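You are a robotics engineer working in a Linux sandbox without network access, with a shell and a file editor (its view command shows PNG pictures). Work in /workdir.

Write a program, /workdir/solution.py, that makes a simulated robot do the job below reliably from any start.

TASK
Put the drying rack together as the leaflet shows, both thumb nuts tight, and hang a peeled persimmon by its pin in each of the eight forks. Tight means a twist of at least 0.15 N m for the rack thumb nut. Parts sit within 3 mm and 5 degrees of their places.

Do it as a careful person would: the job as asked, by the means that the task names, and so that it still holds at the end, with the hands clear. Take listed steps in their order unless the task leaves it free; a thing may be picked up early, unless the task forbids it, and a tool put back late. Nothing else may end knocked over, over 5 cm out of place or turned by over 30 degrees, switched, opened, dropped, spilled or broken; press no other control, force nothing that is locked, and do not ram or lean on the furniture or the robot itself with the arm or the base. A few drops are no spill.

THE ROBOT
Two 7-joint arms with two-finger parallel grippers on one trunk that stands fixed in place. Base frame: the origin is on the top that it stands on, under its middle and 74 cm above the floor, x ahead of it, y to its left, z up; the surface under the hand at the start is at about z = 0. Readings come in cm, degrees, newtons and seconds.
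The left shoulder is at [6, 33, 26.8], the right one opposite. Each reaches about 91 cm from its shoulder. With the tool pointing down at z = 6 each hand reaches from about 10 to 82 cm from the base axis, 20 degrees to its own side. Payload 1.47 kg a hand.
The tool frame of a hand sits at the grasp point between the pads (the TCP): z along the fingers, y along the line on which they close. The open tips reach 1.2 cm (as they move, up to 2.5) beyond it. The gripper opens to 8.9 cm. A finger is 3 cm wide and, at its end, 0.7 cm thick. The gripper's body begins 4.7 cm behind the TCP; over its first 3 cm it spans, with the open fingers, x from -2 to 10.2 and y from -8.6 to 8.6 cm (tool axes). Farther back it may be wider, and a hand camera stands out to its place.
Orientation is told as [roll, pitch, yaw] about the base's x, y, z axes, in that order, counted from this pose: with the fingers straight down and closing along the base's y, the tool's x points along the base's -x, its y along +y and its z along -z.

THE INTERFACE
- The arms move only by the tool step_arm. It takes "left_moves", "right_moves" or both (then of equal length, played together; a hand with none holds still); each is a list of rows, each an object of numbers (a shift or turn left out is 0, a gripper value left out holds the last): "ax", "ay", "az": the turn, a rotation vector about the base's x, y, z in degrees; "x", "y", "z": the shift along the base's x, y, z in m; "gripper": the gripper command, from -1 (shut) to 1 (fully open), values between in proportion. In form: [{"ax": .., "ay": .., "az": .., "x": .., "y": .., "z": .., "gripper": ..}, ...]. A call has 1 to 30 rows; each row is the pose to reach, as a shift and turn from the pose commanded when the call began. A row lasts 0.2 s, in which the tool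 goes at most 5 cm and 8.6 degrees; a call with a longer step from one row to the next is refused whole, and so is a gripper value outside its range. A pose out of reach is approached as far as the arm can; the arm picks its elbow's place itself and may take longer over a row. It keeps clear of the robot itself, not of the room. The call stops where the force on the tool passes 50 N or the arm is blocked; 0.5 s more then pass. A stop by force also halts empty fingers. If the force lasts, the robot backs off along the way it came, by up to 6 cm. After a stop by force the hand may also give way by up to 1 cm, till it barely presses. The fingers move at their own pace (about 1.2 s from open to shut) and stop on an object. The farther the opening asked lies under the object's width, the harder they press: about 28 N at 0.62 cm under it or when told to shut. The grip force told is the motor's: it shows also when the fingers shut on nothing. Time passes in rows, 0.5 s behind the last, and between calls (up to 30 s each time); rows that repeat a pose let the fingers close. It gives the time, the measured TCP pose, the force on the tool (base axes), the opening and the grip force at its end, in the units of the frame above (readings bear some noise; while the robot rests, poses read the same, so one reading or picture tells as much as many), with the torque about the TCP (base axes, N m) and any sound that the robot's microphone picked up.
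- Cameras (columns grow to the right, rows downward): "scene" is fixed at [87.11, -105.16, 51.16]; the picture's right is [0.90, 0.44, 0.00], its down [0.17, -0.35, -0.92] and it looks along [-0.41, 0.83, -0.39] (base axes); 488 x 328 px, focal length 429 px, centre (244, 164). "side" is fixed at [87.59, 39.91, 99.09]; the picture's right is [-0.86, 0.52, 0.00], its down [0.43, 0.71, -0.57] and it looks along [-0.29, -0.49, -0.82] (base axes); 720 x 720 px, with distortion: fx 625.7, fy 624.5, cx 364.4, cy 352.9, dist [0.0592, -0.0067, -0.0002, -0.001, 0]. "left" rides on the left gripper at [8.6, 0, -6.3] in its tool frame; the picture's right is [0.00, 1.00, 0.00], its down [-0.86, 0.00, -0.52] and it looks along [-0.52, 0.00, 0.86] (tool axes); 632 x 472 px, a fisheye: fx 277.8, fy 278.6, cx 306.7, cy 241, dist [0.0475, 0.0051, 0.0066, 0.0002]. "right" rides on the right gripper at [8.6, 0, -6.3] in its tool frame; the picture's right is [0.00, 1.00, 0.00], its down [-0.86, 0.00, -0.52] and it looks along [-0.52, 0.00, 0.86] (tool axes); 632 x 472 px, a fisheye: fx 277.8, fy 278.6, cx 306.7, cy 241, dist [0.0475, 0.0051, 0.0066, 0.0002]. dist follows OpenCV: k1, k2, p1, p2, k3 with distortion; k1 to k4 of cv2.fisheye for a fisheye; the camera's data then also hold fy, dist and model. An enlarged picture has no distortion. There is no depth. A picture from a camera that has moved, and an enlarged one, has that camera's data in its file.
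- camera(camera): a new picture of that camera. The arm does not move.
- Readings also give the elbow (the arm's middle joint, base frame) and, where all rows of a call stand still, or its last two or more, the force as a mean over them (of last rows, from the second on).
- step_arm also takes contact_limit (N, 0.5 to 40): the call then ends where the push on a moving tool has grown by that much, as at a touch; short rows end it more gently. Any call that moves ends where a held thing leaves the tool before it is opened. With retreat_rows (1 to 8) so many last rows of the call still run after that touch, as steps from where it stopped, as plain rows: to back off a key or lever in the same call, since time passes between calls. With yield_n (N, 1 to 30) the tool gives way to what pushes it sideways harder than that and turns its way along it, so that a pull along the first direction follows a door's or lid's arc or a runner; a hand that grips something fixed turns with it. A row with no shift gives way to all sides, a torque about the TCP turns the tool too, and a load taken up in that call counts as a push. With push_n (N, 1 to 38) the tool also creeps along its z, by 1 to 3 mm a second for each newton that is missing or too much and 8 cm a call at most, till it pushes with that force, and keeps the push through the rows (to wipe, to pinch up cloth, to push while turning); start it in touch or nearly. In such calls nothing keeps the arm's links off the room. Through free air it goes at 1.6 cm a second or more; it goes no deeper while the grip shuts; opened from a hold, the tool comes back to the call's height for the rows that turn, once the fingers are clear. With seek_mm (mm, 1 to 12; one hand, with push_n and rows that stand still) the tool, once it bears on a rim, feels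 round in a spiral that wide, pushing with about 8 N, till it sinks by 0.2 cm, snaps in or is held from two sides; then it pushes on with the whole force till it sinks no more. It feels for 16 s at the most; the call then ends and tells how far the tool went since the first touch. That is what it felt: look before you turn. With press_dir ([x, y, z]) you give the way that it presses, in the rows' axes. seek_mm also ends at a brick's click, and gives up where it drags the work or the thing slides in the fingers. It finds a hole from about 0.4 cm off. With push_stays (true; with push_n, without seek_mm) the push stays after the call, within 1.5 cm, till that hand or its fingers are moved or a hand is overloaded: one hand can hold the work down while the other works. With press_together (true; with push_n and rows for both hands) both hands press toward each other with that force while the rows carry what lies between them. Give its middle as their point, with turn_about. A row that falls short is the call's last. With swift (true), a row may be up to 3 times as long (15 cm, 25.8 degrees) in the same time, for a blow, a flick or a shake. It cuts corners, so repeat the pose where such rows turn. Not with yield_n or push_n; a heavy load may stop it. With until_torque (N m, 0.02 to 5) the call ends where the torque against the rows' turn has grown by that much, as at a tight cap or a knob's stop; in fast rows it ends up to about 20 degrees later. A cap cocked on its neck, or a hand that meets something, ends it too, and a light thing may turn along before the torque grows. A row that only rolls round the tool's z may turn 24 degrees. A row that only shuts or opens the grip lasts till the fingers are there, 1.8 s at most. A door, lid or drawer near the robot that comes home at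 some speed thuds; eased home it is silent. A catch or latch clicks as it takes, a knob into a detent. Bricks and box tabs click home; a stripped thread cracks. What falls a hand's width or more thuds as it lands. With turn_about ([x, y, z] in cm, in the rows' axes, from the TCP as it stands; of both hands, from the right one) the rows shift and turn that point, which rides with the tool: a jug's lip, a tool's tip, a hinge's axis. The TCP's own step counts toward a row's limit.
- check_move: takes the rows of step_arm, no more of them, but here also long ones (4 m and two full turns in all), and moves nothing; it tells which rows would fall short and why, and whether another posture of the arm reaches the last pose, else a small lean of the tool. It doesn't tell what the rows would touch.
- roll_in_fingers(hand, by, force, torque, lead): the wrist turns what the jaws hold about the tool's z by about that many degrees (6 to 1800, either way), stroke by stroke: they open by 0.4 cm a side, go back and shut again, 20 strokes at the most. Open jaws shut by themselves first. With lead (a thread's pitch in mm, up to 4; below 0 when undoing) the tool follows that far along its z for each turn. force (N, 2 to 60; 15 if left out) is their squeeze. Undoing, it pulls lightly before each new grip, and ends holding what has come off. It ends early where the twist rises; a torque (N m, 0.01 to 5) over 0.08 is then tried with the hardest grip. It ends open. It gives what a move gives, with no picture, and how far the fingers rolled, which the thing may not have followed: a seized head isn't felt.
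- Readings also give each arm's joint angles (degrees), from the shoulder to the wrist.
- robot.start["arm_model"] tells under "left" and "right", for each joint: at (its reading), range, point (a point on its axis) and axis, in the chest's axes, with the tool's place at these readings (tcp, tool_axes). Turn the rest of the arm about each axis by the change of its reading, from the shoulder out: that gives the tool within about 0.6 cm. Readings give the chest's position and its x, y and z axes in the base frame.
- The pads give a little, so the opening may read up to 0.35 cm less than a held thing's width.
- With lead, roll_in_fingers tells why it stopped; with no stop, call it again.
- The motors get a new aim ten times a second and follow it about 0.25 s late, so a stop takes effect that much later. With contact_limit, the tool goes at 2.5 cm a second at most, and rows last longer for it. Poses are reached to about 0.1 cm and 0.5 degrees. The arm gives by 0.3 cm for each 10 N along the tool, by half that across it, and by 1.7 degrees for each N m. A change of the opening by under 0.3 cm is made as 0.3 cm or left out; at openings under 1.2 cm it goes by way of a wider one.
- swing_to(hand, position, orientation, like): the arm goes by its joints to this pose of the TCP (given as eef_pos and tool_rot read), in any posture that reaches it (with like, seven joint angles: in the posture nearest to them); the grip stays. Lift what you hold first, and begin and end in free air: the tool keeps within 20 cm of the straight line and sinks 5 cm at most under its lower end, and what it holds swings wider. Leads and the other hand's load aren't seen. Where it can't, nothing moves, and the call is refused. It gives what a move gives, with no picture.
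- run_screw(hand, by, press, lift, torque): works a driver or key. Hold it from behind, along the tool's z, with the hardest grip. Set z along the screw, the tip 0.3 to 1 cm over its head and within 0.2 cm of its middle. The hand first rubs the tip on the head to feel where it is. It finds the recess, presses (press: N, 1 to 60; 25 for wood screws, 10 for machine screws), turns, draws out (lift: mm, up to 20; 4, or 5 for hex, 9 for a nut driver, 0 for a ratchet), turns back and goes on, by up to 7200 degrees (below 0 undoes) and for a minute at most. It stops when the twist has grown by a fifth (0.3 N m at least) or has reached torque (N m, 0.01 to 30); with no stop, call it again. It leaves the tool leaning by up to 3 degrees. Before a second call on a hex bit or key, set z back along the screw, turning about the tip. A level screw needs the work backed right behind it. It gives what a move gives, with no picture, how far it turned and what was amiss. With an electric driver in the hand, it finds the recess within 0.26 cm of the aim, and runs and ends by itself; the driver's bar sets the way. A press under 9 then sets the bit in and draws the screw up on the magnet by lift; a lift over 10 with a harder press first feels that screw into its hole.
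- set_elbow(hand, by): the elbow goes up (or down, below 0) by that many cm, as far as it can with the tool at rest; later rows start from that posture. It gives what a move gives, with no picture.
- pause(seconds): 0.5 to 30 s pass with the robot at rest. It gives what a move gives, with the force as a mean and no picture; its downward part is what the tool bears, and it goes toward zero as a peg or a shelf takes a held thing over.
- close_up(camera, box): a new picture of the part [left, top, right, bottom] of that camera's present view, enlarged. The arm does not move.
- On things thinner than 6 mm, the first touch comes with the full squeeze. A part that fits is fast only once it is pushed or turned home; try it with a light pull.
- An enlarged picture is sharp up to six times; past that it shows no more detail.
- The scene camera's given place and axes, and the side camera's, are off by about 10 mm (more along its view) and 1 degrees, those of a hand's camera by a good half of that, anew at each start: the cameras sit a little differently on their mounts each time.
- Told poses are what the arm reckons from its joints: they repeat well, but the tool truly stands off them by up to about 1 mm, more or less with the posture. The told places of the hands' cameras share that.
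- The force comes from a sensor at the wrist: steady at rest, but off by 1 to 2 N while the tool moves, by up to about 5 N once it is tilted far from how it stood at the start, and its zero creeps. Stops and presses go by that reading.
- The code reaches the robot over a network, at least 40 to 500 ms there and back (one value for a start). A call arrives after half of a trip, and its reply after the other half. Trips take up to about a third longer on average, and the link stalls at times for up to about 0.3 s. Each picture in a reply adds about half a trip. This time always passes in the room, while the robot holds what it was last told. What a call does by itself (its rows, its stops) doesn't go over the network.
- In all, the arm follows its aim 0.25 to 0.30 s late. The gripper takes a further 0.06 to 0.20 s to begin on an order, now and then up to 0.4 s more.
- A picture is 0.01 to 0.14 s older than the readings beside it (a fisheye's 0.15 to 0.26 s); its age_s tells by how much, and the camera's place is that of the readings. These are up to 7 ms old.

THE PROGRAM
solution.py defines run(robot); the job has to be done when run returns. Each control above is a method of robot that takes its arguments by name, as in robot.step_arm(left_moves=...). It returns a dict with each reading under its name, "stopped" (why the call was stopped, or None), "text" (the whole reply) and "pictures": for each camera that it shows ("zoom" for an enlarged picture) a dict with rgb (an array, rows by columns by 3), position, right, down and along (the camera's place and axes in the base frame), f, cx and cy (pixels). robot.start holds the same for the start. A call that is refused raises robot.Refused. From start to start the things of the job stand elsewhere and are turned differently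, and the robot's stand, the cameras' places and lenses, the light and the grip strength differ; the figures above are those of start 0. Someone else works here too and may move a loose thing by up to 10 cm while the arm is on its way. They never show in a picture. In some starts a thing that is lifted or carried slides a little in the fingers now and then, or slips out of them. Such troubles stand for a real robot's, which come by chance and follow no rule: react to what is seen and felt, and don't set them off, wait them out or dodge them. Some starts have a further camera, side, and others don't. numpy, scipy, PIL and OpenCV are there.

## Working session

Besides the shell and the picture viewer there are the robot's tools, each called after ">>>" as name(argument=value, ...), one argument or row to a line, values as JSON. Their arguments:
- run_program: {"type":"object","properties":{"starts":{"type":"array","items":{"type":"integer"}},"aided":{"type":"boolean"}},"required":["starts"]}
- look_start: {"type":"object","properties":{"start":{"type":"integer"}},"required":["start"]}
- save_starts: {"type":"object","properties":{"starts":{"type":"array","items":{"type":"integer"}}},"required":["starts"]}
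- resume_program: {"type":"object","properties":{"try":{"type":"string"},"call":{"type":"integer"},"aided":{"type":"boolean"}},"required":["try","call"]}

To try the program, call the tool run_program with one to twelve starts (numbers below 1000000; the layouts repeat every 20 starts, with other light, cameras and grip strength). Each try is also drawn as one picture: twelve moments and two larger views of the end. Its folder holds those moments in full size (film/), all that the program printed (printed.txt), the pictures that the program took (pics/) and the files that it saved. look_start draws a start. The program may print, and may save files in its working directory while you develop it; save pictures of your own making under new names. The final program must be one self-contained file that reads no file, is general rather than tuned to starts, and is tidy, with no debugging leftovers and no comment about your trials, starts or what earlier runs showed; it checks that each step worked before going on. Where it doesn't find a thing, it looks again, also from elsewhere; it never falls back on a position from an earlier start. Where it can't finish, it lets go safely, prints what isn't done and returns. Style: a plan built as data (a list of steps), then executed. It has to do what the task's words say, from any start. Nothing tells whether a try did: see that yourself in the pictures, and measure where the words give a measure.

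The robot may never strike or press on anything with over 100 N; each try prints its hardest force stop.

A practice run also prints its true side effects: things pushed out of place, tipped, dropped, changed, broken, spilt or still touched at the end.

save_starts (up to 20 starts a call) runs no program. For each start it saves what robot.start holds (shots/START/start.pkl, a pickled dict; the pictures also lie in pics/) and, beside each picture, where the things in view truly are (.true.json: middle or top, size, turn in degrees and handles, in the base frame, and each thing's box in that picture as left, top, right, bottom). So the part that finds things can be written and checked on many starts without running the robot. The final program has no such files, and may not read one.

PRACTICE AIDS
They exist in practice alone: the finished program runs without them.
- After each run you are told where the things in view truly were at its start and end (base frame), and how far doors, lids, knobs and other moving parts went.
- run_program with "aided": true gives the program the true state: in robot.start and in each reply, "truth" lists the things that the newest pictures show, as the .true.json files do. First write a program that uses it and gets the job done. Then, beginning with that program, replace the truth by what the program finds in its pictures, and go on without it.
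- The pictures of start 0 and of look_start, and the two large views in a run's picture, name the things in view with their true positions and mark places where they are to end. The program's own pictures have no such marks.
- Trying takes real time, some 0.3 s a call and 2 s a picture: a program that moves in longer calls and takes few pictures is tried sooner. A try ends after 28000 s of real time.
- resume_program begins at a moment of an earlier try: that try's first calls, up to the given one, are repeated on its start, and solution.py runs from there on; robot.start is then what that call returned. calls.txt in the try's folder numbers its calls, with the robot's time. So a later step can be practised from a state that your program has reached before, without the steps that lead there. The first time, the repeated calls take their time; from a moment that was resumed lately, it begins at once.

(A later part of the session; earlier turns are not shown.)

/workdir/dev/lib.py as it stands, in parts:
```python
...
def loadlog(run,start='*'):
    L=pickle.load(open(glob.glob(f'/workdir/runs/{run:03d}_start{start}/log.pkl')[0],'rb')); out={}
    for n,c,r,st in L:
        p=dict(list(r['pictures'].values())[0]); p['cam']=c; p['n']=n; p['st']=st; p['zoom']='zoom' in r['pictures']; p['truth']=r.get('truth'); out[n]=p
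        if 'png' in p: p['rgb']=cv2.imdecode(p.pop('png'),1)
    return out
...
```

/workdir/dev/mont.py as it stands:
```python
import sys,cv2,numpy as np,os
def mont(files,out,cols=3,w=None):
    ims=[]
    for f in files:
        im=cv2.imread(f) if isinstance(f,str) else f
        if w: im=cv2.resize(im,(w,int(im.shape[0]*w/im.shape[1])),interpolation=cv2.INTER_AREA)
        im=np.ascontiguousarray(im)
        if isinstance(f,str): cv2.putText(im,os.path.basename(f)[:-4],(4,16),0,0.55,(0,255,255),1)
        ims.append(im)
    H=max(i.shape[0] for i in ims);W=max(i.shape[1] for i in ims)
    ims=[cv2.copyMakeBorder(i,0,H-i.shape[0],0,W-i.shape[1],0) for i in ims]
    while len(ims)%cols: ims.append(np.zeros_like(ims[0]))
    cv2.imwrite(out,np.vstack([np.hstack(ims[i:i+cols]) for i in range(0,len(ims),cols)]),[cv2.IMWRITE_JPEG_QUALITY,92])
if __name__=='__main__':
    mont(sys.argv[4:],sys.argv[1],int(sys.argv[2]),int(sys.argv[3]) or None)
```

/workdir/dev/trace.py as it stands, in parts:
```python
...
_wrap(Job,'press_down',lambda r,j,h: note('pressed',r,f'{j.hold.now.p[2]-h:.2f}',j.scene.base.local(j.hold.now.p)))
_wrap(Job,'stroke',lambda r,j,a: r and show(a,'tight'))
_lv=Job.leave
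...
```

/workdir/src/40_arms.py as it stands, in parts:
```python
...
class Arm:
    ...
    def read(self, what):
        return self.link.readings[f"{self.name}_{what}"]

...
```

>>> run_program(
  starts=[2,7,8,17,10,13],
  aided=true,
)

```text
start 2: the program ran to its end; ended at 586 s after 241 calls; force stops 0; side effects: none; picture: runs/019_start2/film.png
truly, at the start (base frame, cm): drying rack base middle [51.8, -4.5, 2.4], turned 176.0 degrees; rack post middle [41.5, -42.5, 7.1], turned 90.0 degrees; rack post middle [41.5, -33.5, 7.1], turned 90.0 degrees; fork rail middle [52.0, 27.4, 2.3], turned -179.0 degrees; peeled persimmon middle [62.5, -46.2, 3.8], turned 90.0 degrees; peeled persimmon middle [62.5, -38.0, 3.8], turned 127.0 degrees; peeled persimmon middle [66.8, -21.9, 3.3], turned 14.0 degrees; peeled persimmon middle [53.5, -46.2, 3.8], turned -159.0 degrees; peeled persimmon middle [53.5, -38.0, 3.8], turned -122.0 degrees; peeled persimmon middle [53.5, -29.8, 3.8], turned -85.0 degrees; peeled persimmon middle [62.7, 15.5, 3.8], turned -47.0 degrees; peeled persimmon middle [54.2, 15.4, 3.8], turned -10.0 degrees; rack thumb nut middle [47.7, 14.1, 1.5], turned -91.0 degrees; rack thumb nut middle [39.6, 12.3, 1.5], turned -151.0 degrees; fork rail tray middle [52.1, 22.4, 0.8], turned 91.0 degrees; drying rack leaflet middle [24.2, -6.5, 13.3], turned 92.0 degrees
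truly, at the end (base frame, cm): drying rack base middle [51.8, -4.5, 2.4], turned 176.0 degrees; rack post middle [59.8, -5.0, 8.6], turned 87.0 degrees; rack post middle [41.5, -33.5, 7.1], turned 89.0 degrees; fork rail middle [52.0, 27.4, 2.3], turned -179.0 degrees; peeled persimmon middle [62.5, -46.2, 3.8], turned 90.0 degrees; peeled persimmon middle [62.5, -38.0, 3.8], turned 127.0 degrees; peeled persimmon middle [66.8, -21.9, 3.3], turned 14.0 degrees; peeled persimmon middle [53.5, -46.2, 3.8], turned -159.0 degrees; peeled persimmon middle [53.5, -38.0, 3.8], turned -122.0 degrees; peeled persimmon middle [53.5, -29.8, 3.8], turned -85.0 degrees; peeled persimmon middle [62.7, 15.5, 3.8], turned -47.0 degrees; peeled persimmon middle [54.2, 15.4, 3.8], turned -10.0 degrees; rack thumb nut middle [47.7, 14.1, 1.5], turned -91.0 degrees; rack thumb nut middle [39.6, 12.3, 1.5], turned -151.0 degrees; patchwork cloth middle [32.0, 48.3, 2.4], its own corners [[31.7, 49.5, 0.6], [35.0, 59.9, 0.6], [29.1, 44.7, 3.1], [35.2, 43.0, 1.4]], 15% lying open; flat bamboo basket middle [34.5, 49.5, 1.8], turned 90.0 degrees
a post at the first socket: the right hand was stopped: stopped in row 22 (right hand): the held thing left the tool; the commanded pose is now the measured one
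a post at the second socket: the post isn't where it was seen
a post at the second socket: there is no way to take the post as it lies
a post at the second socket: the post isn't where it was seen
a post at the second socket: the post isn't where it was seen
a post at the second socket: the right hand fell short of its goal
a post at the second socket: the post isn't where it was seen
a post at the second socket: the post isn't where it was seen
a post at the second socket: the post isn't where it was seen
Not done: the post at the second socket, the rail at the posts, the thumb nut at the first stud, the thumb nut at the second stud, the persimmon at fork 1 of the first side, the persimmon at fork 2 of the first side, the persimmon at fork 3 of the first side, the persimmon at fork 4 of the first side, the persimmon at fork 1 of the second side, the persimmon at fork 2 of the second side, the persimmon at fork 3 of the second side, the persimmon at fork 4 of the second side.

start 7: the program crashed; ended at 336 s after 153 calls; force stops 0; side effects: gam knob1 is still touched; picture: runs/019_start7/film.png
truly, at the start (base frame, cm): drying rack base middle [51.0, -5.5, 2.4], turned -174.0 degrees; rack post middle [42.0, -43.2, 7.1], turned 93.0 degrees; rack post middle [41.5, -34.2, 7.1], turned 93.0 degrees; fork rail middle [54.4, 28.2, 2.3], turned 1.0 degrees; peeled persimmon middle [63.2, -45.8, 3.8], turned 93.0 degrees; peeled persimmon middle [62.7, -37.6, 3.8], turned 130.0 degrees; peeled persimmon middle [62.3, -29.4, 3.8], turned 167.0 degrees; peeled persimmon middle [54.2, -46.3, 3.8], turned -156.0 degrees; peeled persimmon middle [53.8, -38.1, 3.8], turned -119.0 degrees; peeled persimmon middle [53.3, -29.9, 3.8], turned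 -82.0 degrees; peeled persimmon middle [61.2, 15.0, 3.8], turned 85.0 degrees; peeled persimmon middle [52.8, 10.3, 3.8], turned -19.0 degrees; rack thumb nut middle [47.5, 16.7, 1.5], turned 20.0 degrees; rack thumb nut middle [40.1, 9.2, 1.5], turned -154.0 degrees; drying rack leaflet middle [23.5, -1.6, 13.3], turned 93.0 degrees; fork rail tray middle [51.8, 20.5, 0.8], turned 89.0 degrees
truly, at the end (base frame, cm): drying rack base middle [51.0, -5.5, 2.4], turned -174.0 degrees; rack post middle [59.0, -4.7, 8.6], turned 96.0 degrees; rack post middle [43.0, -6.3, 8.6], turned 93.0 degrees; fork rail middle [51.0, -5.6, 13.3], turned 6.0 degrees; peeled persimmon middle [63.2, -45.8, 3.8], turned 93.0 degrees; peeled persimmon middle [62.7, -37.6, 3.8], turned 130.0 degrees; peeled persimmon middle [62.3, -29.4, 3.8], turned 167.0 degrees; peeled persimmon middle [54.2, -46.3, 3.8], turned -156.0 degrees; peeled persimmon middle [53.8, -38.1, 3.8], turned -119.0 degrees; peeled persimmon middle [53.3, -29.9, 3.8], turned -82.0 degrees; peeled persimmon middle [61.2, 15.0, 3.8], turned 85.0 degrees; peeled persimmon middle [52.8, 10.3, 3.8], turned -18.0 degrees; rack thumb nut middle [47.5, 16.7, 1.5], turned 20.0 degrees; rack thumb nut middle [43.0, -6.4, 15.6], turned 73.0 degrees; drying rack leaflet middle [23.5, -1.6, 13.3], turned 93.0 degrees; fork rail tray middle [51.8, 20.5, 0.8], turned 89.0 degrees
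Traceback (most recent call last):
  File "solution.py", line 1927, in run
    try: _run(robot)
         ~~~~^^^^^^^
  File "solution.py", line 1860, in run
    if not carry_out(job, step) and step.vital:
           ~~~~~~~~~^^^^^^^^^^^
  File "solution.py", line 1849, in carry_out
    step.action(job, *step.arguments)
    ~~~~~~~~~~~^^^^^^^^^^^^^^^^^^^^^^
  File "solution.py", line 1709, in tighten
    tight = self.stroke(arm, 22.5 if place.seen.p[2] > place.seat[2] + 1.5 * NUT_PITCH else 10.0)
  File "solution.py", line 1892, in g
    r=f(*a,**k); after(r,*a,**k); return r
                 ~~~~~^^^^^^^^^^
TypeError: <lambda>() takes 3 positional arguments but 4 were given

start 8: the program crashed; ended at 316 s after 157 calls; force stops 0; side effects: gam knob0 is still touched; picture: runs/019_start8/film.png
truly, at the start (base frame, cm): drying rack base middle [53.7, -7.8, 2.4], turned -9.0 degrees; rack post middle [41.2, -41.6, 7.1], turned 83.0 degrees; rack post middle [42.3, -32.6, 7.1], turned 83.0 degrees; fork rail middle [55.3, 26.9, 2.3], turned 179.0 degrees; peeled persimmon middle [61.6, -47.8, 3.8], turned 83.0 degrees; peeled persimmon middle [62.6, -39.6, 3.8], turned 120.0 degrees; peeled persimmon middle [63.5, -31.5, 3.8], turned 157.0 degrees; peeled persimmon middle [49.7, -46.8, 3.8], turned -66.0 degrees; peeled persimmon middle [53.6, -38.5, 3.8], turned -129.0 degrees; peeled persimmon middle [54.6, -30.4, 3.8], turned -92.0 degrees; peeled persimmon middle [63.0, 15.0, 3.8], turned -48.0 degrees; peeled persimmon middle [54.5, 15.0, 3.8], turned -11.0 degrees; rack thumb nut middle [40.2, 16.1, 1.5], turned 10.0 degrees; rack thumb nut middle [35.9, 6.0, 1.3], turned -16.0 degrees; fork rail tray middle [52.5, 22.0, 0.8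], turned 90.0 degrees; drying rack leaflet middle [24.0, -8.0, 13.3], turned 90.0 degrees
truly, at the end (base frame, cm): drying rack base middle [53.8, -7.8, 2.4], turned -9.0 degrees; rack post middle [61.7, -9.1, 8.6], turned 79.0 degrees; rack post middle [45.9, -6.7, 8.6], turned 81.0 degrees; fork rail middle [53.7, -8.0, 13.3], turned 172.0 degrees; peeled persimmon middle [61.6, -47.8, 3.8], turned 83.0 degrees; peeled persimmon middle [62.6, -39.6, 3.8], turned 120.0 degrees; peeled persimmon middle [63.5, -31.5, 3.8], turned 157.0 degrees; peeled persimmon middle [49.7, -46.8, 3.8], turned -66.0 degrees; peeled persimmon middle [53.6, -38.5, 3.8], turned -129.0 degrees; peeled persimmon middle [54.6, -30.4, 3.8], turned -92.0 degrees; peeled persimmon middle [63.0, 15.0, 3.8], turned -48.0 degrees; peeled persimmon middle [54.5, 15.0, 3.8], turned -11.0 degrees; rack thumb nut middle [61.7, -9.2, 15.6], turned -120.0 degrees; rack thumb nut middle [35.9, 6.0, 1.3], turned -16.0 degrees; patchwork cloth middle [32.0, 48.3, 2.4], its own corners [[31.7, 49.5, 0.6], [35.0, 59.9, 0.6], [29.1, 44.7, 3.1], [35.2, 43.0, 1.4]], 15% lying open; persimmon tray middle [52.6, -38.4, 1.3], turned 83.0 degrees
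Traceback (most recent call last):
  File "solution.py", line 1927, in run
    try: _run(robot)
         ~~~~^^^^^^^
  File "solution.py", line 1860, in run
    if not carry_out(job, step) and step.vital:
           ~~~~~~~~~^^^^^^^^^^^
  File "solution.py", line 1849, in carry_out
    step.action(job, *step.arguments)
    ~~~~~~~~~~~^^^^^^^^^^^^^^^^^^^^^^
  File "solution.py", line 1709, in tighten
    tight = self.stroke(arm, 22.5 if place.seen.p[2] > place.seat[2] + 1.5 * NUT_PITCH else 10.0)
  File "solution.py", line 1892, in g
    r=f(*a,**k); after(r,*a,**k); return r
                 ~~~~~^^^^^^^^^^
TypeError: <lambda>() takes 3 positional arguments but 4 were given

start 17: the program crashed; ended at 407 s after 191 calls; force stops 0; side effects: gam knob0 is still touched; picture: runs/019_start17/film.png
truly, at the start (base frame, cm): drying rack base middle [52.6, -19.2, 2.4], turned -4.0 degrees; rack post middle [41.9, -51.8, 7.1], turned 88.0 degrees; rack post middle [42.3, -42.8, 7.1], turned 88.0 degrees; fork rail middle [51.8, 17.8, 2.3], turned -179.0 degrees; peeled persimmon middle [62.7, -56.4, 3.8], turned 88.0 degrees; peeled persimmon middle [63.1, -48.2, 3.8], turned 125.0 degrees; peeled persimmon middle [63.4, -40.0, 3.8], turned 162.0 degrees; peeled persimmon middle [47.5, -56.1, 3.8], turned 83.0 degrees; peeled persimmon middle [54.1, -47.8, 3.8], turned -124.0 degrees; peeled persimmon middle [54.4, -39.6, 3.8], turned -87.0 degrees; peeled persimmon middle [62.4, 5.9, 3.8], turned -47.0 degrees; peeled persimmon middle [53.9, 5.8, 3.8], turned -10.0 degrees; rack thumb nut middle [46.3, 7.9, 1.5], turned 162.0 degrees; rack thumb nut middle [40.8, -3.6, 1.3], turned -177.0 degrees; fork rail tray middle [51.8, 12.8,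 0.8], turned 91.0 degrees; drying rack leaflet middle [24.0, -18.0, 13.3], turned 90.0 degrees
truly, at the end (base frame, cm): drying rack base middle [52.6, -19.1, 2.4], turned -4.0 degrees; rack post middle [60.6, -19.7, 8.6], turned 84.0 degrees; rack post middle [44.6, -18.6, 8.6], turned 86.0 degrees; fork rail middle [52.7, -19.1, 13.3], turned 176.0 degrees; peeled persimmon middle [62.7, -56.4, 3.8], turned 88.0 degrees; peeled persimmon middle [63.1, -48.2, 3.8], turned 125.0 degrees; peeled persimmon middle [63.4, -40.0, 3.8], turned 162.0 degrees; peeled persimmon middle [47.5, -56.1, 3.8], turned 83.0 degrees; peeled persimmon middle [54.1, -47.8, 3.8], turned -124.0 degrees; peeled persimmon middle [54.4, -39.6, 3.8], turned -87.0 degrees; peeled persimmon middle [62.4, 5.9, 3.8], turned -47.0 degrees; peeled persimmon middle [53.9, 5.8, 3.8], turned -10.0 degrees; rack thumb nut middle [60.6, -19.7, 15.6], turned -26.0 degrees; rack thumb nut middle [40.8, -3.6, 1.3], turned -177.0 degrees; persimmon tray middle [53.1, -47.8, 1.3], turned 88.0 degrees; patchwork cloth middle [32.0, 38.3, 2.4], its own corners [[31.7, 39.5, 0.6], [35.0, 49.9, 0.6], [29.1, 34.7, 3.1], [35.2, 33.0, 1.4]], 15% lying open
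a post at the second socket: the post isn't in the fingers
a rail at the posts: the rail doesn't go down on the posts
Traceback (most recent call last):
  File "solution.py", line 1927, in run
    try: _run(robot)
         ~~~~^^^^^^^
  File "solution.py", line 1860, in run
    if not carry_out(job, step) and step.vital:
           ~~~~~~~~~^^^^^^^^^^^
  File "solution.py", line 1849, in carry_out
    step.action(job, *step.arguments)
    ~~~~~~~~~~~^^^^^^^^^^^^^^^^^^^^^^
  File "solution.py", line 1709, in tighten
    tight = self.stroke(arm, 22.5 if place.seen.p[2] > place.seat[2] + 1.5 * NUT_PITCH else 10.0)
  File "solution.py", line 1892, in g
    r=f(*a,**k); after(r,*a,**k); return r
                 ~~~~~^^^^^^^^^^
TypeError: <lambda>() takes 3 positional arguments but 4 were given

start 10: the program ran to its end; ended at 768 s after 335 calls; force stops 0; side effects: none; picture: runs/019_start10/film.png
truly, at the start (base frame, cm): drying rack base middle [54.6, -5.1, 2.4], turned 14.0 degrees; rack post middle [41.8, -41.8, 7.1], turned 86.0 degrees; rack post middle [42.4, -32.9, 7.1], turned 86.0 degrees; fork rail middle [52.5, 27.0, 2.3], turned -180.0 degrees; peeled persimmon middle [62.5, -47.0, 3.8], turned 86.0 degrees; peeled persimmon middle [63.0, -38.8, 3.8], turned 123.0 degrees; peeled persimmon middle [66.8, -29.3, 3.8], turned -156.0 degrees; peeled persimmon middle [53.5, -46.3, 3.8], turned -163.0 degrees; peeled persimmon middle [54.0, -38.2, 3.8], turned -126.0 degrees; peeled persimmon middle [54.6, -30.0, 3.8], turned -89.0 degrees; peeled persimmon middle [63.0, 15.0, 3.8], turned -48.0 degrees; peeled persimmon middle [54.5, 15.0, 3.8], turned -11.0 degrees; rack thumb nut middle [42.4, 13.8, 1.5], turned 30.0 degrees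; rack thumb nut middle [28.2, 17.9, 1.0], turned -33.0 degrees; drying rack leaflet middle [24.0, -8.0, 13.3], turned 90.0 degrees; fork rail tray middle [52.5, 22.0, 0.8], turned 90.0 degrees
truly, at the end (base frame, cm): drying rack base middle [54.6, -5.1, 2.4], turned 14.0 degrees; rack post middle [62.4, -3.2, 8.6], turned 104.0 degrees; rack post middle [46.9, -7.1, 8.6], turned 105.0 degrees; fork rail middle [54.7, -5.2, 13.3], turned -165.0 degrees; peeled persimmon middle [62.5, -47.0, 3.8], turned 86.0 degrees; peeled persimmon middle [63.0, -38.8, 3.8], turned 123.0 degrees; peeled persimmon middle [66.8, -29.3, 3.8], turned -156.0 degrees; peeled persimmon middle [53.5, -46.3, 3.8], turned -163.0 degrees; peeled persimmon middle [54.0, -38.2, 3.8], turned -126.0 degrees; peeled persimmon middle [54.6, -30.0, 3.8], turned -89.0 degrees; peeled persimmon middle [63.0, 15.0, 3.8], turned -48.0 degrees; peeled persimmon middle [54.5, 15.0, 3.8], turned -11.0 degrees; rack thumb nut middle [42.4, 13.8, 1.5], turned 30.0 degrees; rack thumb nut middle [28.2, 17.9, 1.0], turned -33.0 degrees; patchwork cloth middle [32.0, 48.3, 2.4], its own corners [[31.7, 49.5, 0.6], [35.0, 59.9, 0.6], [29.1, 44.7, 3.1], [35.2, 43.0, 1.4]], 15% lying open; flat bamboo basket middle [34.5, 49.5, 1.8], turned 90.0 degrees
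a tight thumb nut on the first stud: there is no way to take the thumb nut as it lies
a tight thumb nut on the first stud: there is no way to take the thumb nut as it lies
a tight thumb nut on the first stud: there is no way to take the thumb nut as it lies
a tight thumb nut on the first stud: there is no way to take the thumb nut as it lies
a tight thumb nut on the first stud: there is no way to take the thumb nut as it lies
a tight thumb nut on the first stud: there is no way to take the thumb nut as it lies
a tight thumb nut on the first stud: there is no way to take the thumb nut as it lies
a tight thumb nut on the first stud: there is no way to take the thumb nut as it lies
Not done: the thumb nut at the first stud, the thumb nut at the second stud, the persimmon at fork 1 of the first side, the persimmon at fork 2 of the first side, the persimmon at fork 3 of the first side, the persimmon at fork 4 of the first side, the persimmon at fork 1 of the second side, the persimmon at fork 2 of the second side, the persimmon at fork 3 of the second side, the persimmon at fork 4 of the second side.

start 13: the program ran to its end; ended at 597 s after 269 calls; force stops 0; side effects: none; picture: runs/019_start13/film.png
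truly, at the start (base frame, cm): drying rack base middle [52.8, -13.3, 2.4], turned 161.0 degrees; rack post middle [42.6, -47.9, 7.1], turned 92.0 degrees; rack post middle [42.2, -38.9, 7.1], turned 92.0 degrees; fork rail middle [52.8, 22.1, 2.3], turned 179.0 degrees; peeled persimmon middle [63.7, -50.9, 3.8], turned 92.0 degrees; peeled persimmon middle [63.4, -42.7, 3.8], turned 129.0 degrees; peeled persimmon middle [63.1, -34.5, 3.8], turned 166.0 degrees; peeled persimmon middle [55.8, -51.9, 3.8], turned -39.0 degrees; peeled persimmon middle [54.4, -43.0, 3.8], turned -120.0 degrees; peeled persimmon middle [54.1, -34.8, 3.8], turned -83.0 degrees; peeled persimmon middle [63.0, 9.9, 3.8], turned -49.0 degrees; peeled persimmon middle [54.5, 10.1, 3.8], turned -12.0 degrees; rack thumb nut middle [48.0, 6.1, 1.5], turned -165.0 degrees; rack thumb nut middle [28.8, 13.6, 1.0], turned -53.0 degrees; fork rail tray middle [52.7, 17.1, 0.8], turned 89.0 degrees; drying rack leaflet middle [23.7, -14.5, 13.3], turned 92.0 degrees
truly, at the end (base frame, cm): drying rack base middle [52.8, -13.3, 2.4], turned 161.0 degrees; rack post middle [60.4, -15.8, 8.6], turned 71.0 degrees; rack post middle [45.2, -10.7, 8.6], turned 161.0 degrees; fork rail middle [52.8, -13.2, 13.3], turned 161.0 degrees; peeled persimmon middle [63.7, -50.9, 3.8], turned 92.0 degrees; peeled persimmon middle [63.4, -42.7, 3.8], turned 129.0 degrees; peeled persimmon middle [63.1, -34.5, 3.8], turned 166.0 degrees; peeled persimmon middle [55.8, -51.9, 3.8], turned -39.0 degrees; peeled persimmon middle [54.4, -43.0, 3.8], turned -120.0 degrees; peeled persimmon middle [54.1, -34.8, 3.8], turned -83.0 degrees; peeled persimmon middle [63.5, 8.4, 3.8], turned -55.0 degrees; peeled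 persimmon middle [55.0, 9.0, 3.8], turned -18.0 degrees; rack thumb nut middle [50.2, -33.2, 1.8], turned 144.0 degrees; rack thumb nut middle [28.8, 13.6, 1.0], turned -53.0 degrees; patchwork cloth middle [32.0, 43.3, 2.4], its own corners [[31.7, 44.5, 0.6], [35.0, 54.9, 0.6], [29.1, 39.7, 3.1], [35.2, 38.0, 1.4]], 15% lying open; flat bamboo basket middle [34.5, 44.5, 1.8], turned 90.0 degrees
a tight thumb nut on the first stud: the thumb nut isn't in the fingers
a tight thumb nut on the first stud: the thumb nut isn't where it was seen
a tight thumb nut on the first stud: there is no way to take the thumb nut as it lies
a tight thumb nut on the first stud: there is no way to take the thumb nut as it lies
a tight thumb nut on the first stud: there is no way to take the thumb nut as it lies
a tight thumb nut on the first stud: there is no way to take the thumb nut as it lies
a tight thumb nut on the first stud: there is no way to take the thumb nut as it lies
a tight thumb nut on the first stud: there is no way to take the thumb nut as it lies
Not done: the thumb nut at the first stud, the thumb nut at the second stud, the persimmon at fork 1 of the first side, the persimmon at fork 2 of the first side, the persimmon at fork 3 of the first side, the persimmon at fork 4 of the first side, the persimmon at fork 1 of the second side, the persimmon at fork 2 of the second side, the persimmon at fork 3 of the second side, the persimmon at fork 4 of the second side.
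```

```bash
cd /workdir; sed -i "s/_wrap(Job,'stroke',lambda r,j,a: /_wrap(Job,'stroke',lambda r,j,a,*x: /" dev/trace.py; grep -v -E "touch|step_arm\]" runs/019_start2/log.txt | cut -c1-230 | sed -n 3,60p
```

```text
45 loose rail [52.1 27.4  2.3] t0 m0.54 | pers [ 53.5 -38.    2.7] t0 m0.57 | pers [ 53.6 -29.8   2.7] t0 m0.55 | pers [ 62.5 -46.3   2.7] t1 m0.54 | pers [54.3 15.4  2.7] t0 m0.52 | pers [ 53.5 -46.2   2.7] t0 m0.52 | pers [ 62.5
49 locate post [ 41.56 -42.57   0.56] y90.0 t0.4 sup 0.58 moved [ 0.13 -0.2   0.11]
52 settled post [ 41.6  -42.57   0.49] y90.5 t0.0 sup [0.58, 0.67]
56 took post open 4.0 r [41.58, -42.62, 13.3] [-0.1, -0.4, -179.5] F [0.0, -0.1, -0.2] T [0.02, -0.01, 0.0] o 2.0 g 27.7 q [-30, -11, 14, 146, 4, 46, -19]
57 SLIP [[43.04, 46.02, 34.99], [59.7, -5.19, 20.36]]
57 TROUBLE the right hand was stopped: stopped in row 22 (right hand): the held thing left the tool; the commanded pose is now the measured one
57 TROUBLE the post isn't in the fingers
62 MOVED rack post [58.  -8.5  8.6] yaw 88.0 tilt 0 30.0
73 loose rail [52.1 27.4  2.2] t0 m0.55 | pers [ 53.5 -38.    2.8] t0 m0.57 | pers [ 62.5 -46.3   2.7] t1 m0.55 | pers [ 53.6 -29.8   2.7] t0 m0.54 | pers [62.8 15.5  2.7] t0 m0.54 | pers [ 62.5 -38.    2.8] t0 m0.54 | pers [54.3 
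77 locate post [58.01 -8.55  1.94] y88.7 t0.4 sup 0.56 moved [-0.11 -0.2  -0.  ]
80 settled post [58.11 -8.52  1.98] y88.1 t0.1 sup [0.56, 0.56]
84 took post open 4.0 r [58.08, -8.5, 14.73] [-0.2, -0.1, 178.2] F [0.0, 0.3, 0.1] T [-0.04, 0.0, -0.01] o 2.0 g 28.4 q [0, 27, 30, 98, -15, 59, 37]
86 in hand post change [-0.07  0.02  0.01  0.21  0.03  0.06] o 2.0 g 27.6
87 locate base [51.82 -4.54  0.  ] y176.0 t0.1 sup 0.62 moved [0.02 0.03 0.  ]
92 pressed True 0.00 [-8.   -0.04  1.95]
92 leave r [59.93, -5.0, 12.74] [0.2, -0.5, 176.3] F [-0.4, -0.3, 5.6] T [-0.1, -0.03, -0.01] o 2.0 g 27.7 q [5, 36, 29, 88, -19, 61, 42]
92    held at [ 0.   -0.04 -0.05]
97 MOVED rack post [59.8 -5.   8.6] yaw 87.0 tilt 0 3.9
97 locate post [59.76 -5.05  2.  ] y88.0 t0.7 sup 0.52 moved [-0.04  0.04 -0.01]
97 CONFIRMED the first socket [ 0.04 -0.04 -0.01] t0.7 time 209.2
101 locate post [22.35 40.62  1.03] y32.9 t89.7 sup 0.29 moved [-0.15 -8.7  -0.16]
101 TROUBLE the post isn't where it was seen
117 loose rail [52.1 27.4  2.3] t0 m0.55 | pers [ 53.5 -38.    2.8] t0 m0.58 | pers [ 53.5 -29.8   2.7] t0 m0.56 | pers [ 62.4 -46.3   2.7] t1 m0.55 | pers [ 62.5 -38.    2.7] t0 m0.54 | pers [ 53.5 -46.2   2.7] t0 m0.53 | pers [5
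121 locate post [50.4  -5.16  2.97] y-10.3 t90.0 sup 0.42 moved [-11.32  -1.27   0.43]
121 TROUBLE there is no way to take the post as it lies
137 loose rail [52.1 27.4  2.2] t0 m0.52 | pers [ 53.5 -46.2   2.8] t1 m0.55 | pers [ 53.6 -29.8   2.8] t0 m0.54 | pers [ 53.5 -38.    2.8] t1 m0.54 | pers [54.3 15.4  2.7] t0 m0.54 | pers [62.8 15.5  2.8] t0 m0.50 | pers [ 62.5 -
142 locate post [ 41.35 -33.73   0.38] y44.6 t1.1 sup 0.28 moved [-0.21  0.31 -0.16]
142 TROUBLE the post isn't where it was seen
159 loose rail [52.1 27.4  2.3] t0 m0.53 | pers [ 53.6 -29.8   2.8] t0 m0.54 | pers [54.3 15.4  2.7] t0 m0.53 | pers [ 53.5 -38.    2.8] t1 m0.52 | pers [ 53.5 -46.3   2.8] t1 m0.52 | pers [62.8 15.4  2.8] t0 m0.49 | pers [ 62.5 -
164 locate post [ 39.97 -33.08   0.17] y44.4 t0.5 sup 0.24 moved [-1.24  1.38 -0.06]
164 TROUBLE the post isn't where it was seen
178 loose rail [52.1 27.4  2.3] t1 m0.54 | pers [ 53.5 -29.8   2.7] t1 m0.59 | pers [54.3 15.4  2.6] t0 m0.57 | pers [ 53.5 -38.    2.8] t0 m0.56 | pers [ 62.5 -46.3   2.7] t0 m0.56 | pers [ 53.4 -46.2   2.8] t0 m0.55 | pers [ 62.
181 TROUBLE the right hand fell short of its goal
196 loose rail [52.1 27.4  2.3] t1 m0.55 | pers [ 53.5 -29.8   2.7] t1 m0.59 | pers [54.2 15.4  2.6] t0 m0.56 | pers [ 53.5 -38.    2.8] t0 m0.56 | pers [ 62.4 -46.2   2.8] t1 m0.55 | pers [ 53.4 -46.2   2.8] t1 m0.55 | pers [ 62.
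201 locate post [ 38.29 -30.95   1.45] y127.8 t92.1 sup 0.17 moved [-0.66  1.27  0.01]
201 TROUBLE the post isn't where it was seen
216 loose rail [52.1 27.4  2.2] t0 m0.55 | pers [ 53.5 -38.    2.7] t0 m0.58 | pers [ 62.5 -46.3   2.7] t1 m0.56 | pers [ 53.5 -29.8   2.7] t0 m0.55 | pers [ 62.5 -38.1   2.7] t0 m0.54 | pers [54.3 15.4  2.7] t0 m0.54 | pers [62.8
221 locate post [50.29 -5.12  2.97] y-11.4 t90.0 sup 0.42 moved [-11.44  -1.28   0.36]
221 TROUBLE the post isn't where it was seen
236 loose rail [52.1 27.4  2.3] t0 m0.55 | pers [ 53.5 -38.    2.8] t0 m0.58 | pers [ 62.5 -46.2   2.8] t0 m0.56 | pers [ 53.6 -29.8   2.8] t0 m0.55 | pers [ 62.5 -38.    2.8] t0 m0.54 | pers [54.3 15.4  2.7] t0 m0.53 | pers [ 53.
240 locate post [35.32 -3.01  2.75] y123.3 t91.6 sup 0.13 moved [-1.33 -1.32 -0.24]
240 TROUBLE the post isn't where it was seen
241 real 344 cpu 102
```

```bash
cd /workdir; for s in 17 13; do echo == $s; grep -v -E "\(touch\)|calib" runs/019_start$s/log.txt | cut -c1-190 | sed -n '/second socket\|TROUBLE/,$p' | grep -v "^ \|^Trace" | head -52; done
```

```text
== 17
81 TROUBLE the post isn't in the fingers
81 TROUBLE the post isn't in the fingers
85 MOVED rack post [ 44.6 -18.6   8.6] yaw 86.0 tilt 0 15.9
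96 loose rail [51.8 17.8  2.2] t0 m0.55 | pers [ 63.2 -48.2   2.7] t0 m0.60 | pers [62.5  5.9  2.7] t0 m0.59 | pers [ 63.5 -40.    2.8] t0 m0.58 | pers [ 54.6 -39.6   2.8] t0 m0.58 | pers [ 
102 locate post [ 44.54 -18.64   1.92] y-3.0 t0.4 sup 0.48 moved [-0.02 -0.04  0.01]
105 settled post [ 44.66 -18.59   2.  ] y-2.7 t0.0 sup [0.48, 0.6]
109 took post open 4.0 r [44.63, -18.65, 14.78] [-0.1, -0.4, 177.1] F [-0.5, -0.3, -0.2] T [0.04, -0.09, -0.01] o 2.0 g 27.9 q [1, -5, 19, 136, 2, 49, 21]
111 in hand post change [-0.12 -0.05 -0.01 -0.04  0.33 -0.06] o 2.0 g 28.2
112 locate base [ 52.62 -19.12   0.  ] y176.3 t0.1 sup 0.61 moved [0.01 0.04 0.  ]
114 touch 0.01 z 4.82 in base [8.05 0.67] F [-0.5 -0.7  0.3]
116 touch -0.89 z 3.93 in base [8.07 0.02] F [-0.3 -0.7 -0.3]
117 pressed True -0.03 [ 8.02 -0.    1.98]
117 leave r [44.84, -18.65, 12.81] [0.0, -1.2, 176.2] F [-0.8, -0.4, 5.7] T [0.14, -0.02, -0.01] o 2.0 g 28.0 q [1, -2, 19, 136, 1, 46, 23]
117    held at [ 0.02 -0.   -0.02]
122 locate post [ 44.59 -18.64   2.  ] y-2.0 t0.6 sup 0.52 moved [-0.04 -0.03 -0.01]
122 CONFIRMED the second socket [ 0.04  0.04 -0.01] t0.5 time 268.0
126 locate rail [51.83 17.72  1.5 ] y0.9 t0.0 sup 0.73 moved [ 0.07 -0.1   0.07]
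130 settled rail [51.82 17.74  1.51] y1.0 t0.1 sup [0.74, 0.71]
134 took rail open 4.4 r [51.7, 17.7, 6.0] [-0.1, -0.4, -179.4] F [-0.6, -0.8, -0.9] T [0.1, -0.09, -0.01] o 2.4 g 28.1 q [40, 55, 14, 63, -12, 63, 53]
137 in hand rail change [ 0.01 -0.04  0.06  0.04  0.09  0.12] o 2.4 g 28.2
138 locate base [ 52.62 -19.15  -0.02] y176.4 t0.1 sup 0.66 moved [ 0.01 -0.03 -0.02]
140 touch -0.02 z 15.46 in base [-0.8   0.02] F [-0.5 -1.   1.3]
142 touch -1.40 z 14.06 in base [0.16 0.02] F [-0.4 -0.8 -0.8]
145 pressed False 0.45 [ 0.05 -0.01 12.94]
145 TROUBLE the rail doesn't go down on the posts
149 in hand rail change [-0.01  0.02  0.4  -0.02 -0.03  0.05] o 2.4 g 28.3
150 locate base [ 52.59 -19.16  -0.02] y176.4 t0.1 sup 0.66 moved [-0.03 -0.   -0.  ]
152 touch -0.03 z 15.45 in base [-1.04  0.02] F [-0.4 -1.1  0.6]
154 touch -1.50 z 13.95 in base [-0.03  0.03] F [-0.3 -0.8 -0.7]
157 pressed True 0.04 [-0.11 -0.04 12.51]
157 leave r [52.58, -19.14, 15.43] [-0.1, -0.5, 176.2] F [0.2, -1.3, 5.7] T [0.05, 0.32, 0.02] o 2.4 g 27.7 q [11, 8, 6, 120, -1, 53, 21]
157    held at [-0.11 -0.04  0.01]
162 MOVED fork rail [ 52.7 -19.1  13.3] yaw 176.0 tilt 0 3.5
162 locate rail [ 52.69 -19.14  12.5 ] y-3.7 t0.1 sup 0.72 moved [ 0.09 -0.    0.02]
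162 CONFIRMED the posts [-0.09 -0.    0.02] t0.1 time 349.4
166 locate nut [46.35  7.88  0.53] y3.8 t0.0 sup 0.65 moved [ 0.09 -0.07  0.13]
169 settled thumb nut [46.35  7.88  0.5 ] y4.3 t0.0 sup [0.65, 0.69]
173 took thumb nut open 4.6 r [46.31, 7.89, 5.74] [0.1, 0.0, -175.9] F [-0.1, -0.8, 0.2] T [0.1, -0.01, -0.01] o 2.6 g 27.7 q [36, 32, 10, 102, -8, 46, 46]
175 in hand thumb nut change [-0.   -0.05 -0.03 -0.17  0.07 -0.01] o 2.6 g 27.8
176 locate rail [ 52.73 -19.11  12.48] y-3.7 t0.1 sup 0.64 moved [ 0.03  0.03 -0.02]
178 touch 0.03 z 15.23 in base [-8.13  0.57] F [-0.6 -0.8  1.4]
180 touch -0.52 z 14.71 in base [-8.11 -0.01] F [ 0.1 -0.6  1.2]
180 leave r [60.68, -19.67, 17.93] [0.3, -0.2, 176.1] F [0.1, -0.6, 1.2] T [0.05, 0.05, -0.01] o 2.6 g 28.0 q [13, 20, 1, 99, -1, 61, 18]
180    held at [-0.11 -0.01  0.63]
185 MOVED rack thumb nut [ 60.6 -19.7  15.6] yaw 154.0 tilt 0 2.1
185 locate nut [ 60.63 -19.72  14.68] y-3.8 t0.1 sup 0.60 moved [-0.08 -0.09  0.01]
185 CONFIRMED the first stud [-0.05  0.07  0.61] t0.1 time 393.7
191 Traceback (most recent call last):
TypeError: <lambda>() takes 3 positional arguments but 4 were given

191 real 207 cpu 31
== 13
93 CONFIRMED the second socket [-0.05  0.15 -0.01] t0.8 time 182.1
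98 locate rail [52.81 22.09  1.45] y-1.6 t0.2 sup 0.70 moved [ 0.07 -0.12  0.07]
102 settled rail [52.82 22.07  1.47] y-1.6 t0.1 sup [0.71, 0.69]
106 took rail open 4.4 l [52.84, 22.17, 6.19] [0.0, 0.0, 178.5] F [0.0, 0.0, -1.4] T [0.0, 0.0, 0.01] o 2.39 g 27.8 q [30, 18, -17, 126, 8, 38, 6]
108 in hand rail change [ 0.    0.02 -0.01  0.13 -0.08  0.15] o 2.39 g 27.8
109 locate base [ 52.73 -13.22  -0.02] y161.0 t0.1 sup 0.69 moved [-0.01  0.14 -0.03]
111 touch -0.06 z 15.42 in base [-0.93 -0.06] F [ 0.4 -0.1 -0.3]
113 touch -1.44 z 13.98 in base [-0.07 -0.11] F [ 0.   0.1 -1. ]
116 pressed True 0.07 [-0.14 -0.05 12.51]
116 leave l [52.94, -13.21, 15.17] [0.3, 0.0, 161.5] F [-0.4, 0.4, 4.8] T [-0.02, -0.07, 0.02] o 2.39 g 27.1 q [48, 42, -5, 70, 4, 69, 24]
116    held at [-0.14 -0.05  0.01]
121 MOVED fork rail [ 52.8 -13.2  13.3] yaw 161.0 tilt 0 4.3
121 locate rail [ 52.76 -13.14  12.25] y-18.7 t0.3 sup 0.68 moved [ 0.03  0.09 -0.23]
121 CONFIRMED the posts [ 0.   -0.1  -0.23] t0.3 time 236.1
129 locate nut [47.99  6.05  0.5 ] y36.9 t0.2 sup 0.66 moved [ 0.03 -0.2   0.03]
132 settled thumb nut [48.01  6.09  0.57] y37.8 t0.0 sup [0.66, 0.7]
135 TROUBLE the thumb nut isn't in the fingers
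135 TROUBLE the thumb nut isn't in the fingers
139 MOVED peeled persimmon [63.5  8.4  3.8] yaw -55.0 tilt 0 1.6
139 MOVED peeled persimmon [55.   9.   3.8] yaw -18.0 tilt 0 1.2
148 MOVED fork rail tray [53.7 15.7  0.8] yaw 83.0 tilt 0 1.7
150 loose pers [ 63.5 -50.9   2.8] t2 m0.52 | pers [55.   9.1  2.7] t0 m0.50 | pers [ 54.4 -42.9   2.8] t0 m0.50 | pers [ 63.  -34.5   2.8] t0 m0.47 | pers [ 63.3 -42.7   2.8] t0 m0.46 | per
151    [step_arm] heard: thud
154 MOVED rack thumb nut [ 50.2 -33.2   1.8] yaw 144.0 tilt 90 28.5
154 locate nut [ 36.15 -30.28   1.37] y32.3 t90.3 sup 0.11 moved [-0.31  1.32  0.1 ]
154 TROUBLE the thumb nut isn't where it was seen
169 loose pers [ 55.8 -52.    2.7] t0 m0.56 | pers [ 54.4 -43.1   2.7] t1 m0.54 | pers [ 54.1 -34.9   2.8] t1 m0.47 | pers [ 63.2 -34.6   2.7] t1 m0.47 | pers [ 63.4 -42.8   2.7] t1 m0.45 | 
174 locate nut [ 49.64 -33.98   1.85] y100.1 t89.7 sup 0.52 moved [-0.09  0.1  -0.2 ]
174 TROUBLE there is no way to take the thumb nut as it lies
189 loose pers [ 55.8 -52.    2.8] t0 m0.56 | pers [ 54.4 -43.1   2.8] t0 m0.54 | pers [ 63.4 -42.8   2.7] t1 m0.47 | pers [ 63.2 -34.6   2.7] t1 m0.47 | pers [55.   9.   2.6] t0 m0.46 | per
194 locate nut [ 49.65 -34.02   1.83] y101.7 t89.7 sup 0.53 moved [-0.08  0.07 -0.3 ]
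194 TROUBLE there is no way to take the thumb nut as it lies
208 loose pers [ 54.3 -43.    2.5] t1 m0.56 | pers [ 63.2 -42.7   2.8] t1 m0.55 | pers [55.1  9.1  2.8] t1 m0.55 | pers [ 54.  -34.8   2.5] t1 m0.55 | pers [ 55.6 -51.8   2.6] t1 m0.51 | per
212 locate nut [ 49.66 -33.98   1.87] y144.8 t90.0 sup 0.52 moved [-0.02 -0.04  0.06]
212 TROUBLE there is no way to take the thumb nut as it lies
226 loose pers [ 54.  -34.8   2.6] t0 m0.57 | pers [55.1  9.   2.7] t1 m0.57 | pers [ 54.3 -43.    2.5] t1 m0.56 | pers [ 63.3 -42.7   2.8] t1 m0.54 | pers [ 55.6 -51.9   2.5] t1 m0.53 | per
230 locate nut [ 49.66 -34.     1.83] y66.8 t89.7 sup 0.53 moved [ 0.08 -0.15  0.08]
230 TROUBLE there is no way to take the thumb nut as it lies
244 loose pers [ 63.5 -50.9   2.8] t2 m0.52 | pers [ 54.3 -42.9   2.8] t0 m0.50 | pers [55.   9.1  2.7] t0 m0.49 | pers [ 63.3 -42.7   2.8] t1 m0.46 | pers [ 54.1 -34.7   2.8] t1 m0.45 | per
248 locate nut [ 49.61 -34.02   1.84] y80.9 t89.7 sup 0.53 moved [ 0.02 -0.31 -0.15]
248 TROUBLE there is no way to take the thumb nut as it lies
262 loose pers [55.   9.1  2.6] t1 m0.53 | pers [ 63.5 -50.9   2.8] t1 m0.52 | pers [ 54.3 -42.9   2.8] t0 m0.51 | pers [ 54.1 -34.7   2.8] t0 m0.48 | pers [ 63.1 -34.5   2.8] t0 m0.45 | per
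266 locate nut [ 49.64 -34.     1.83] y96.9 t89.7 sup 0.53 moved [ 0.01 -0.26 -0.15]
266 TROUBLE there is no way to take the thumb nut as it lies
269 real 341 cpu 75
```

```bash
cd /workdir; sed -n '/^12[0-9] /,/^139/p' runs/019_start13/log.txt | cut -c1-250 | head -20; python3 - <<'E'
exec(open('/workdir/dev/lib.py').read())
L=loadlog(19,13)
for n,p in L.items():
    if 120<n<150: print(n,p['cam'],p['zoom'],p['st']['right_eef_pos'],p['st']['right_tool_rot'],p['st']['right_opening'],p['st']['right_gripper_force'],[ (t['name'][:9],t['centre'],t['yaw'],t.get('tilt')) for t in p['truth'] if 'nut' in t['name'] or 'rail tray' in t['name']])
ims=[cv2.resize(L[n]['rgb'][:,:,::-1],(560,420) if not L[n]['zoom'] else (420,420)) for n in L if n in (129,132,139)]
cv2.imwrite('/tmp/v/a.png',np.hstack(ims))
E
sed -n 128,140p runs/019_start13/calls.txt
```

```text
121 MOVED fork rail [ 52.8 -13.2  13.3] yaw 161.0 tilt 0 4.3
121 locate rail [ 52.76 -13.14  12.25] y-18.7 t0.3 sup 0.68 moved [ 0.03  0.09 -0.23]
121 CONFIRMED the posts [ 0.   -0.1  -0.23] t0.3 time 236.1
129 locate nut [47.99  6.05  0.5 ] y36.9 t0.2 sup 0.66 moved [ 0.03 -0.2   0.03]
132 settled thumb nut [48.01  6.09  0.57] y37.8 t0.0 sup [0.66, 0.7]
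135 TROUBLE the thumb nut isn't in the fingers
135 TROUBLE the thumb nut isn't in the fingers
139 MOVED peeled persimmon [63.5  8.4  3.8] yaw -55.0 tilt 0 1.6
121 left True [42.92, -46.04, 34.73] [0.1, 0.2, 160.7] 8.87 0.1 [('rack thum', [48.0, 6.1, 1.5], -165.0, 0), ('rack thum', [28.8, 13.6, 1.0], -53.0, 0)]
129 right True [47.92, 6.32, 10.12] [0.0, 0.3, -137.0] 8.87 0.1 [('rack thum', [48.0, 6.1, 1.5], -165.0, 0), ('rack thum', [28.8, 13.6, 1.0], -53.0, 0), ('fork rail', [52.7, 17.1, 0.8], 89.0, 0)]
132 right True [47.9, 6.02, 5.67] [0.0, 0.4, 172.1] 4.55 0.0 [('rack thum', [48.0, 6.1, 1.5], -165.0, 0), ('rack thum', [28.8, 13.6, 1.0], -53.0, 0), ('fork rail', [52.7, 17.1, 0.8], 89.0, 0)]
139 right False [55.89, -50.06, 31.76] [0.0, 0.4, -179.9] 2.72 27.7 [('rack thum', [56.0, -49.9, 29.2], -158.0, 11), ('rack thum', [28.8, 13.6, 1.0], -53.0, 0)]
141 right False [55.92, -28.02, 31.75] [0.0, 0.3, 180.0] 2.72 27.5 [('rack thum', [56.1, -27.9, 29.2], -158.0, 11), ('rack thum', [28.8, 13.6, 1.0], -53.0, 0)]
143 right False [55.9, -6.09, 31.73] [0.1, 0.2, -179.9] 2.72 27.9 [('rack thum', [56.0, -6.0, 29.2], -158.0, 11), ('rack thum', [28.8, 13.6, 1.0], -53.0, 0)]
146 left False [42.91, -46.06, 34.74] [0.2, 0.2, 160.8] 2.72 27.6 [('rack thum', [43.1, -46.0, 32.2], -177.0, 11), ('rack thum', [28.8, 13.6, 1.0], -53.0, 0)]
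148 left False [42.92, -46.04, 34.74] [0.2, 0.2, 160.8] 2.72 28.5 [('rack thum', [43.1, -46.0, 32.2], -177.0, 11), ('rack thum', [28.8, 13.6, 1.0], -53.0, 0), ('fork rail', [53.7, 15.7, 0.8], 83.0, 0)]
128 251.9 s step_arm
129 252.0 s close_up
130 257.3 s step_arm
131 258.9 s step_arm
132 258.9 s close_up
133 259.9 s step_arm
134 261.9 s step_arm
135 267.4 s step_arm
136 269.8 s step_arm
137 274.8 s step_arm
138 277.9 s step_arm
139 278.0 s camera
140 281.2 s step_arm
```

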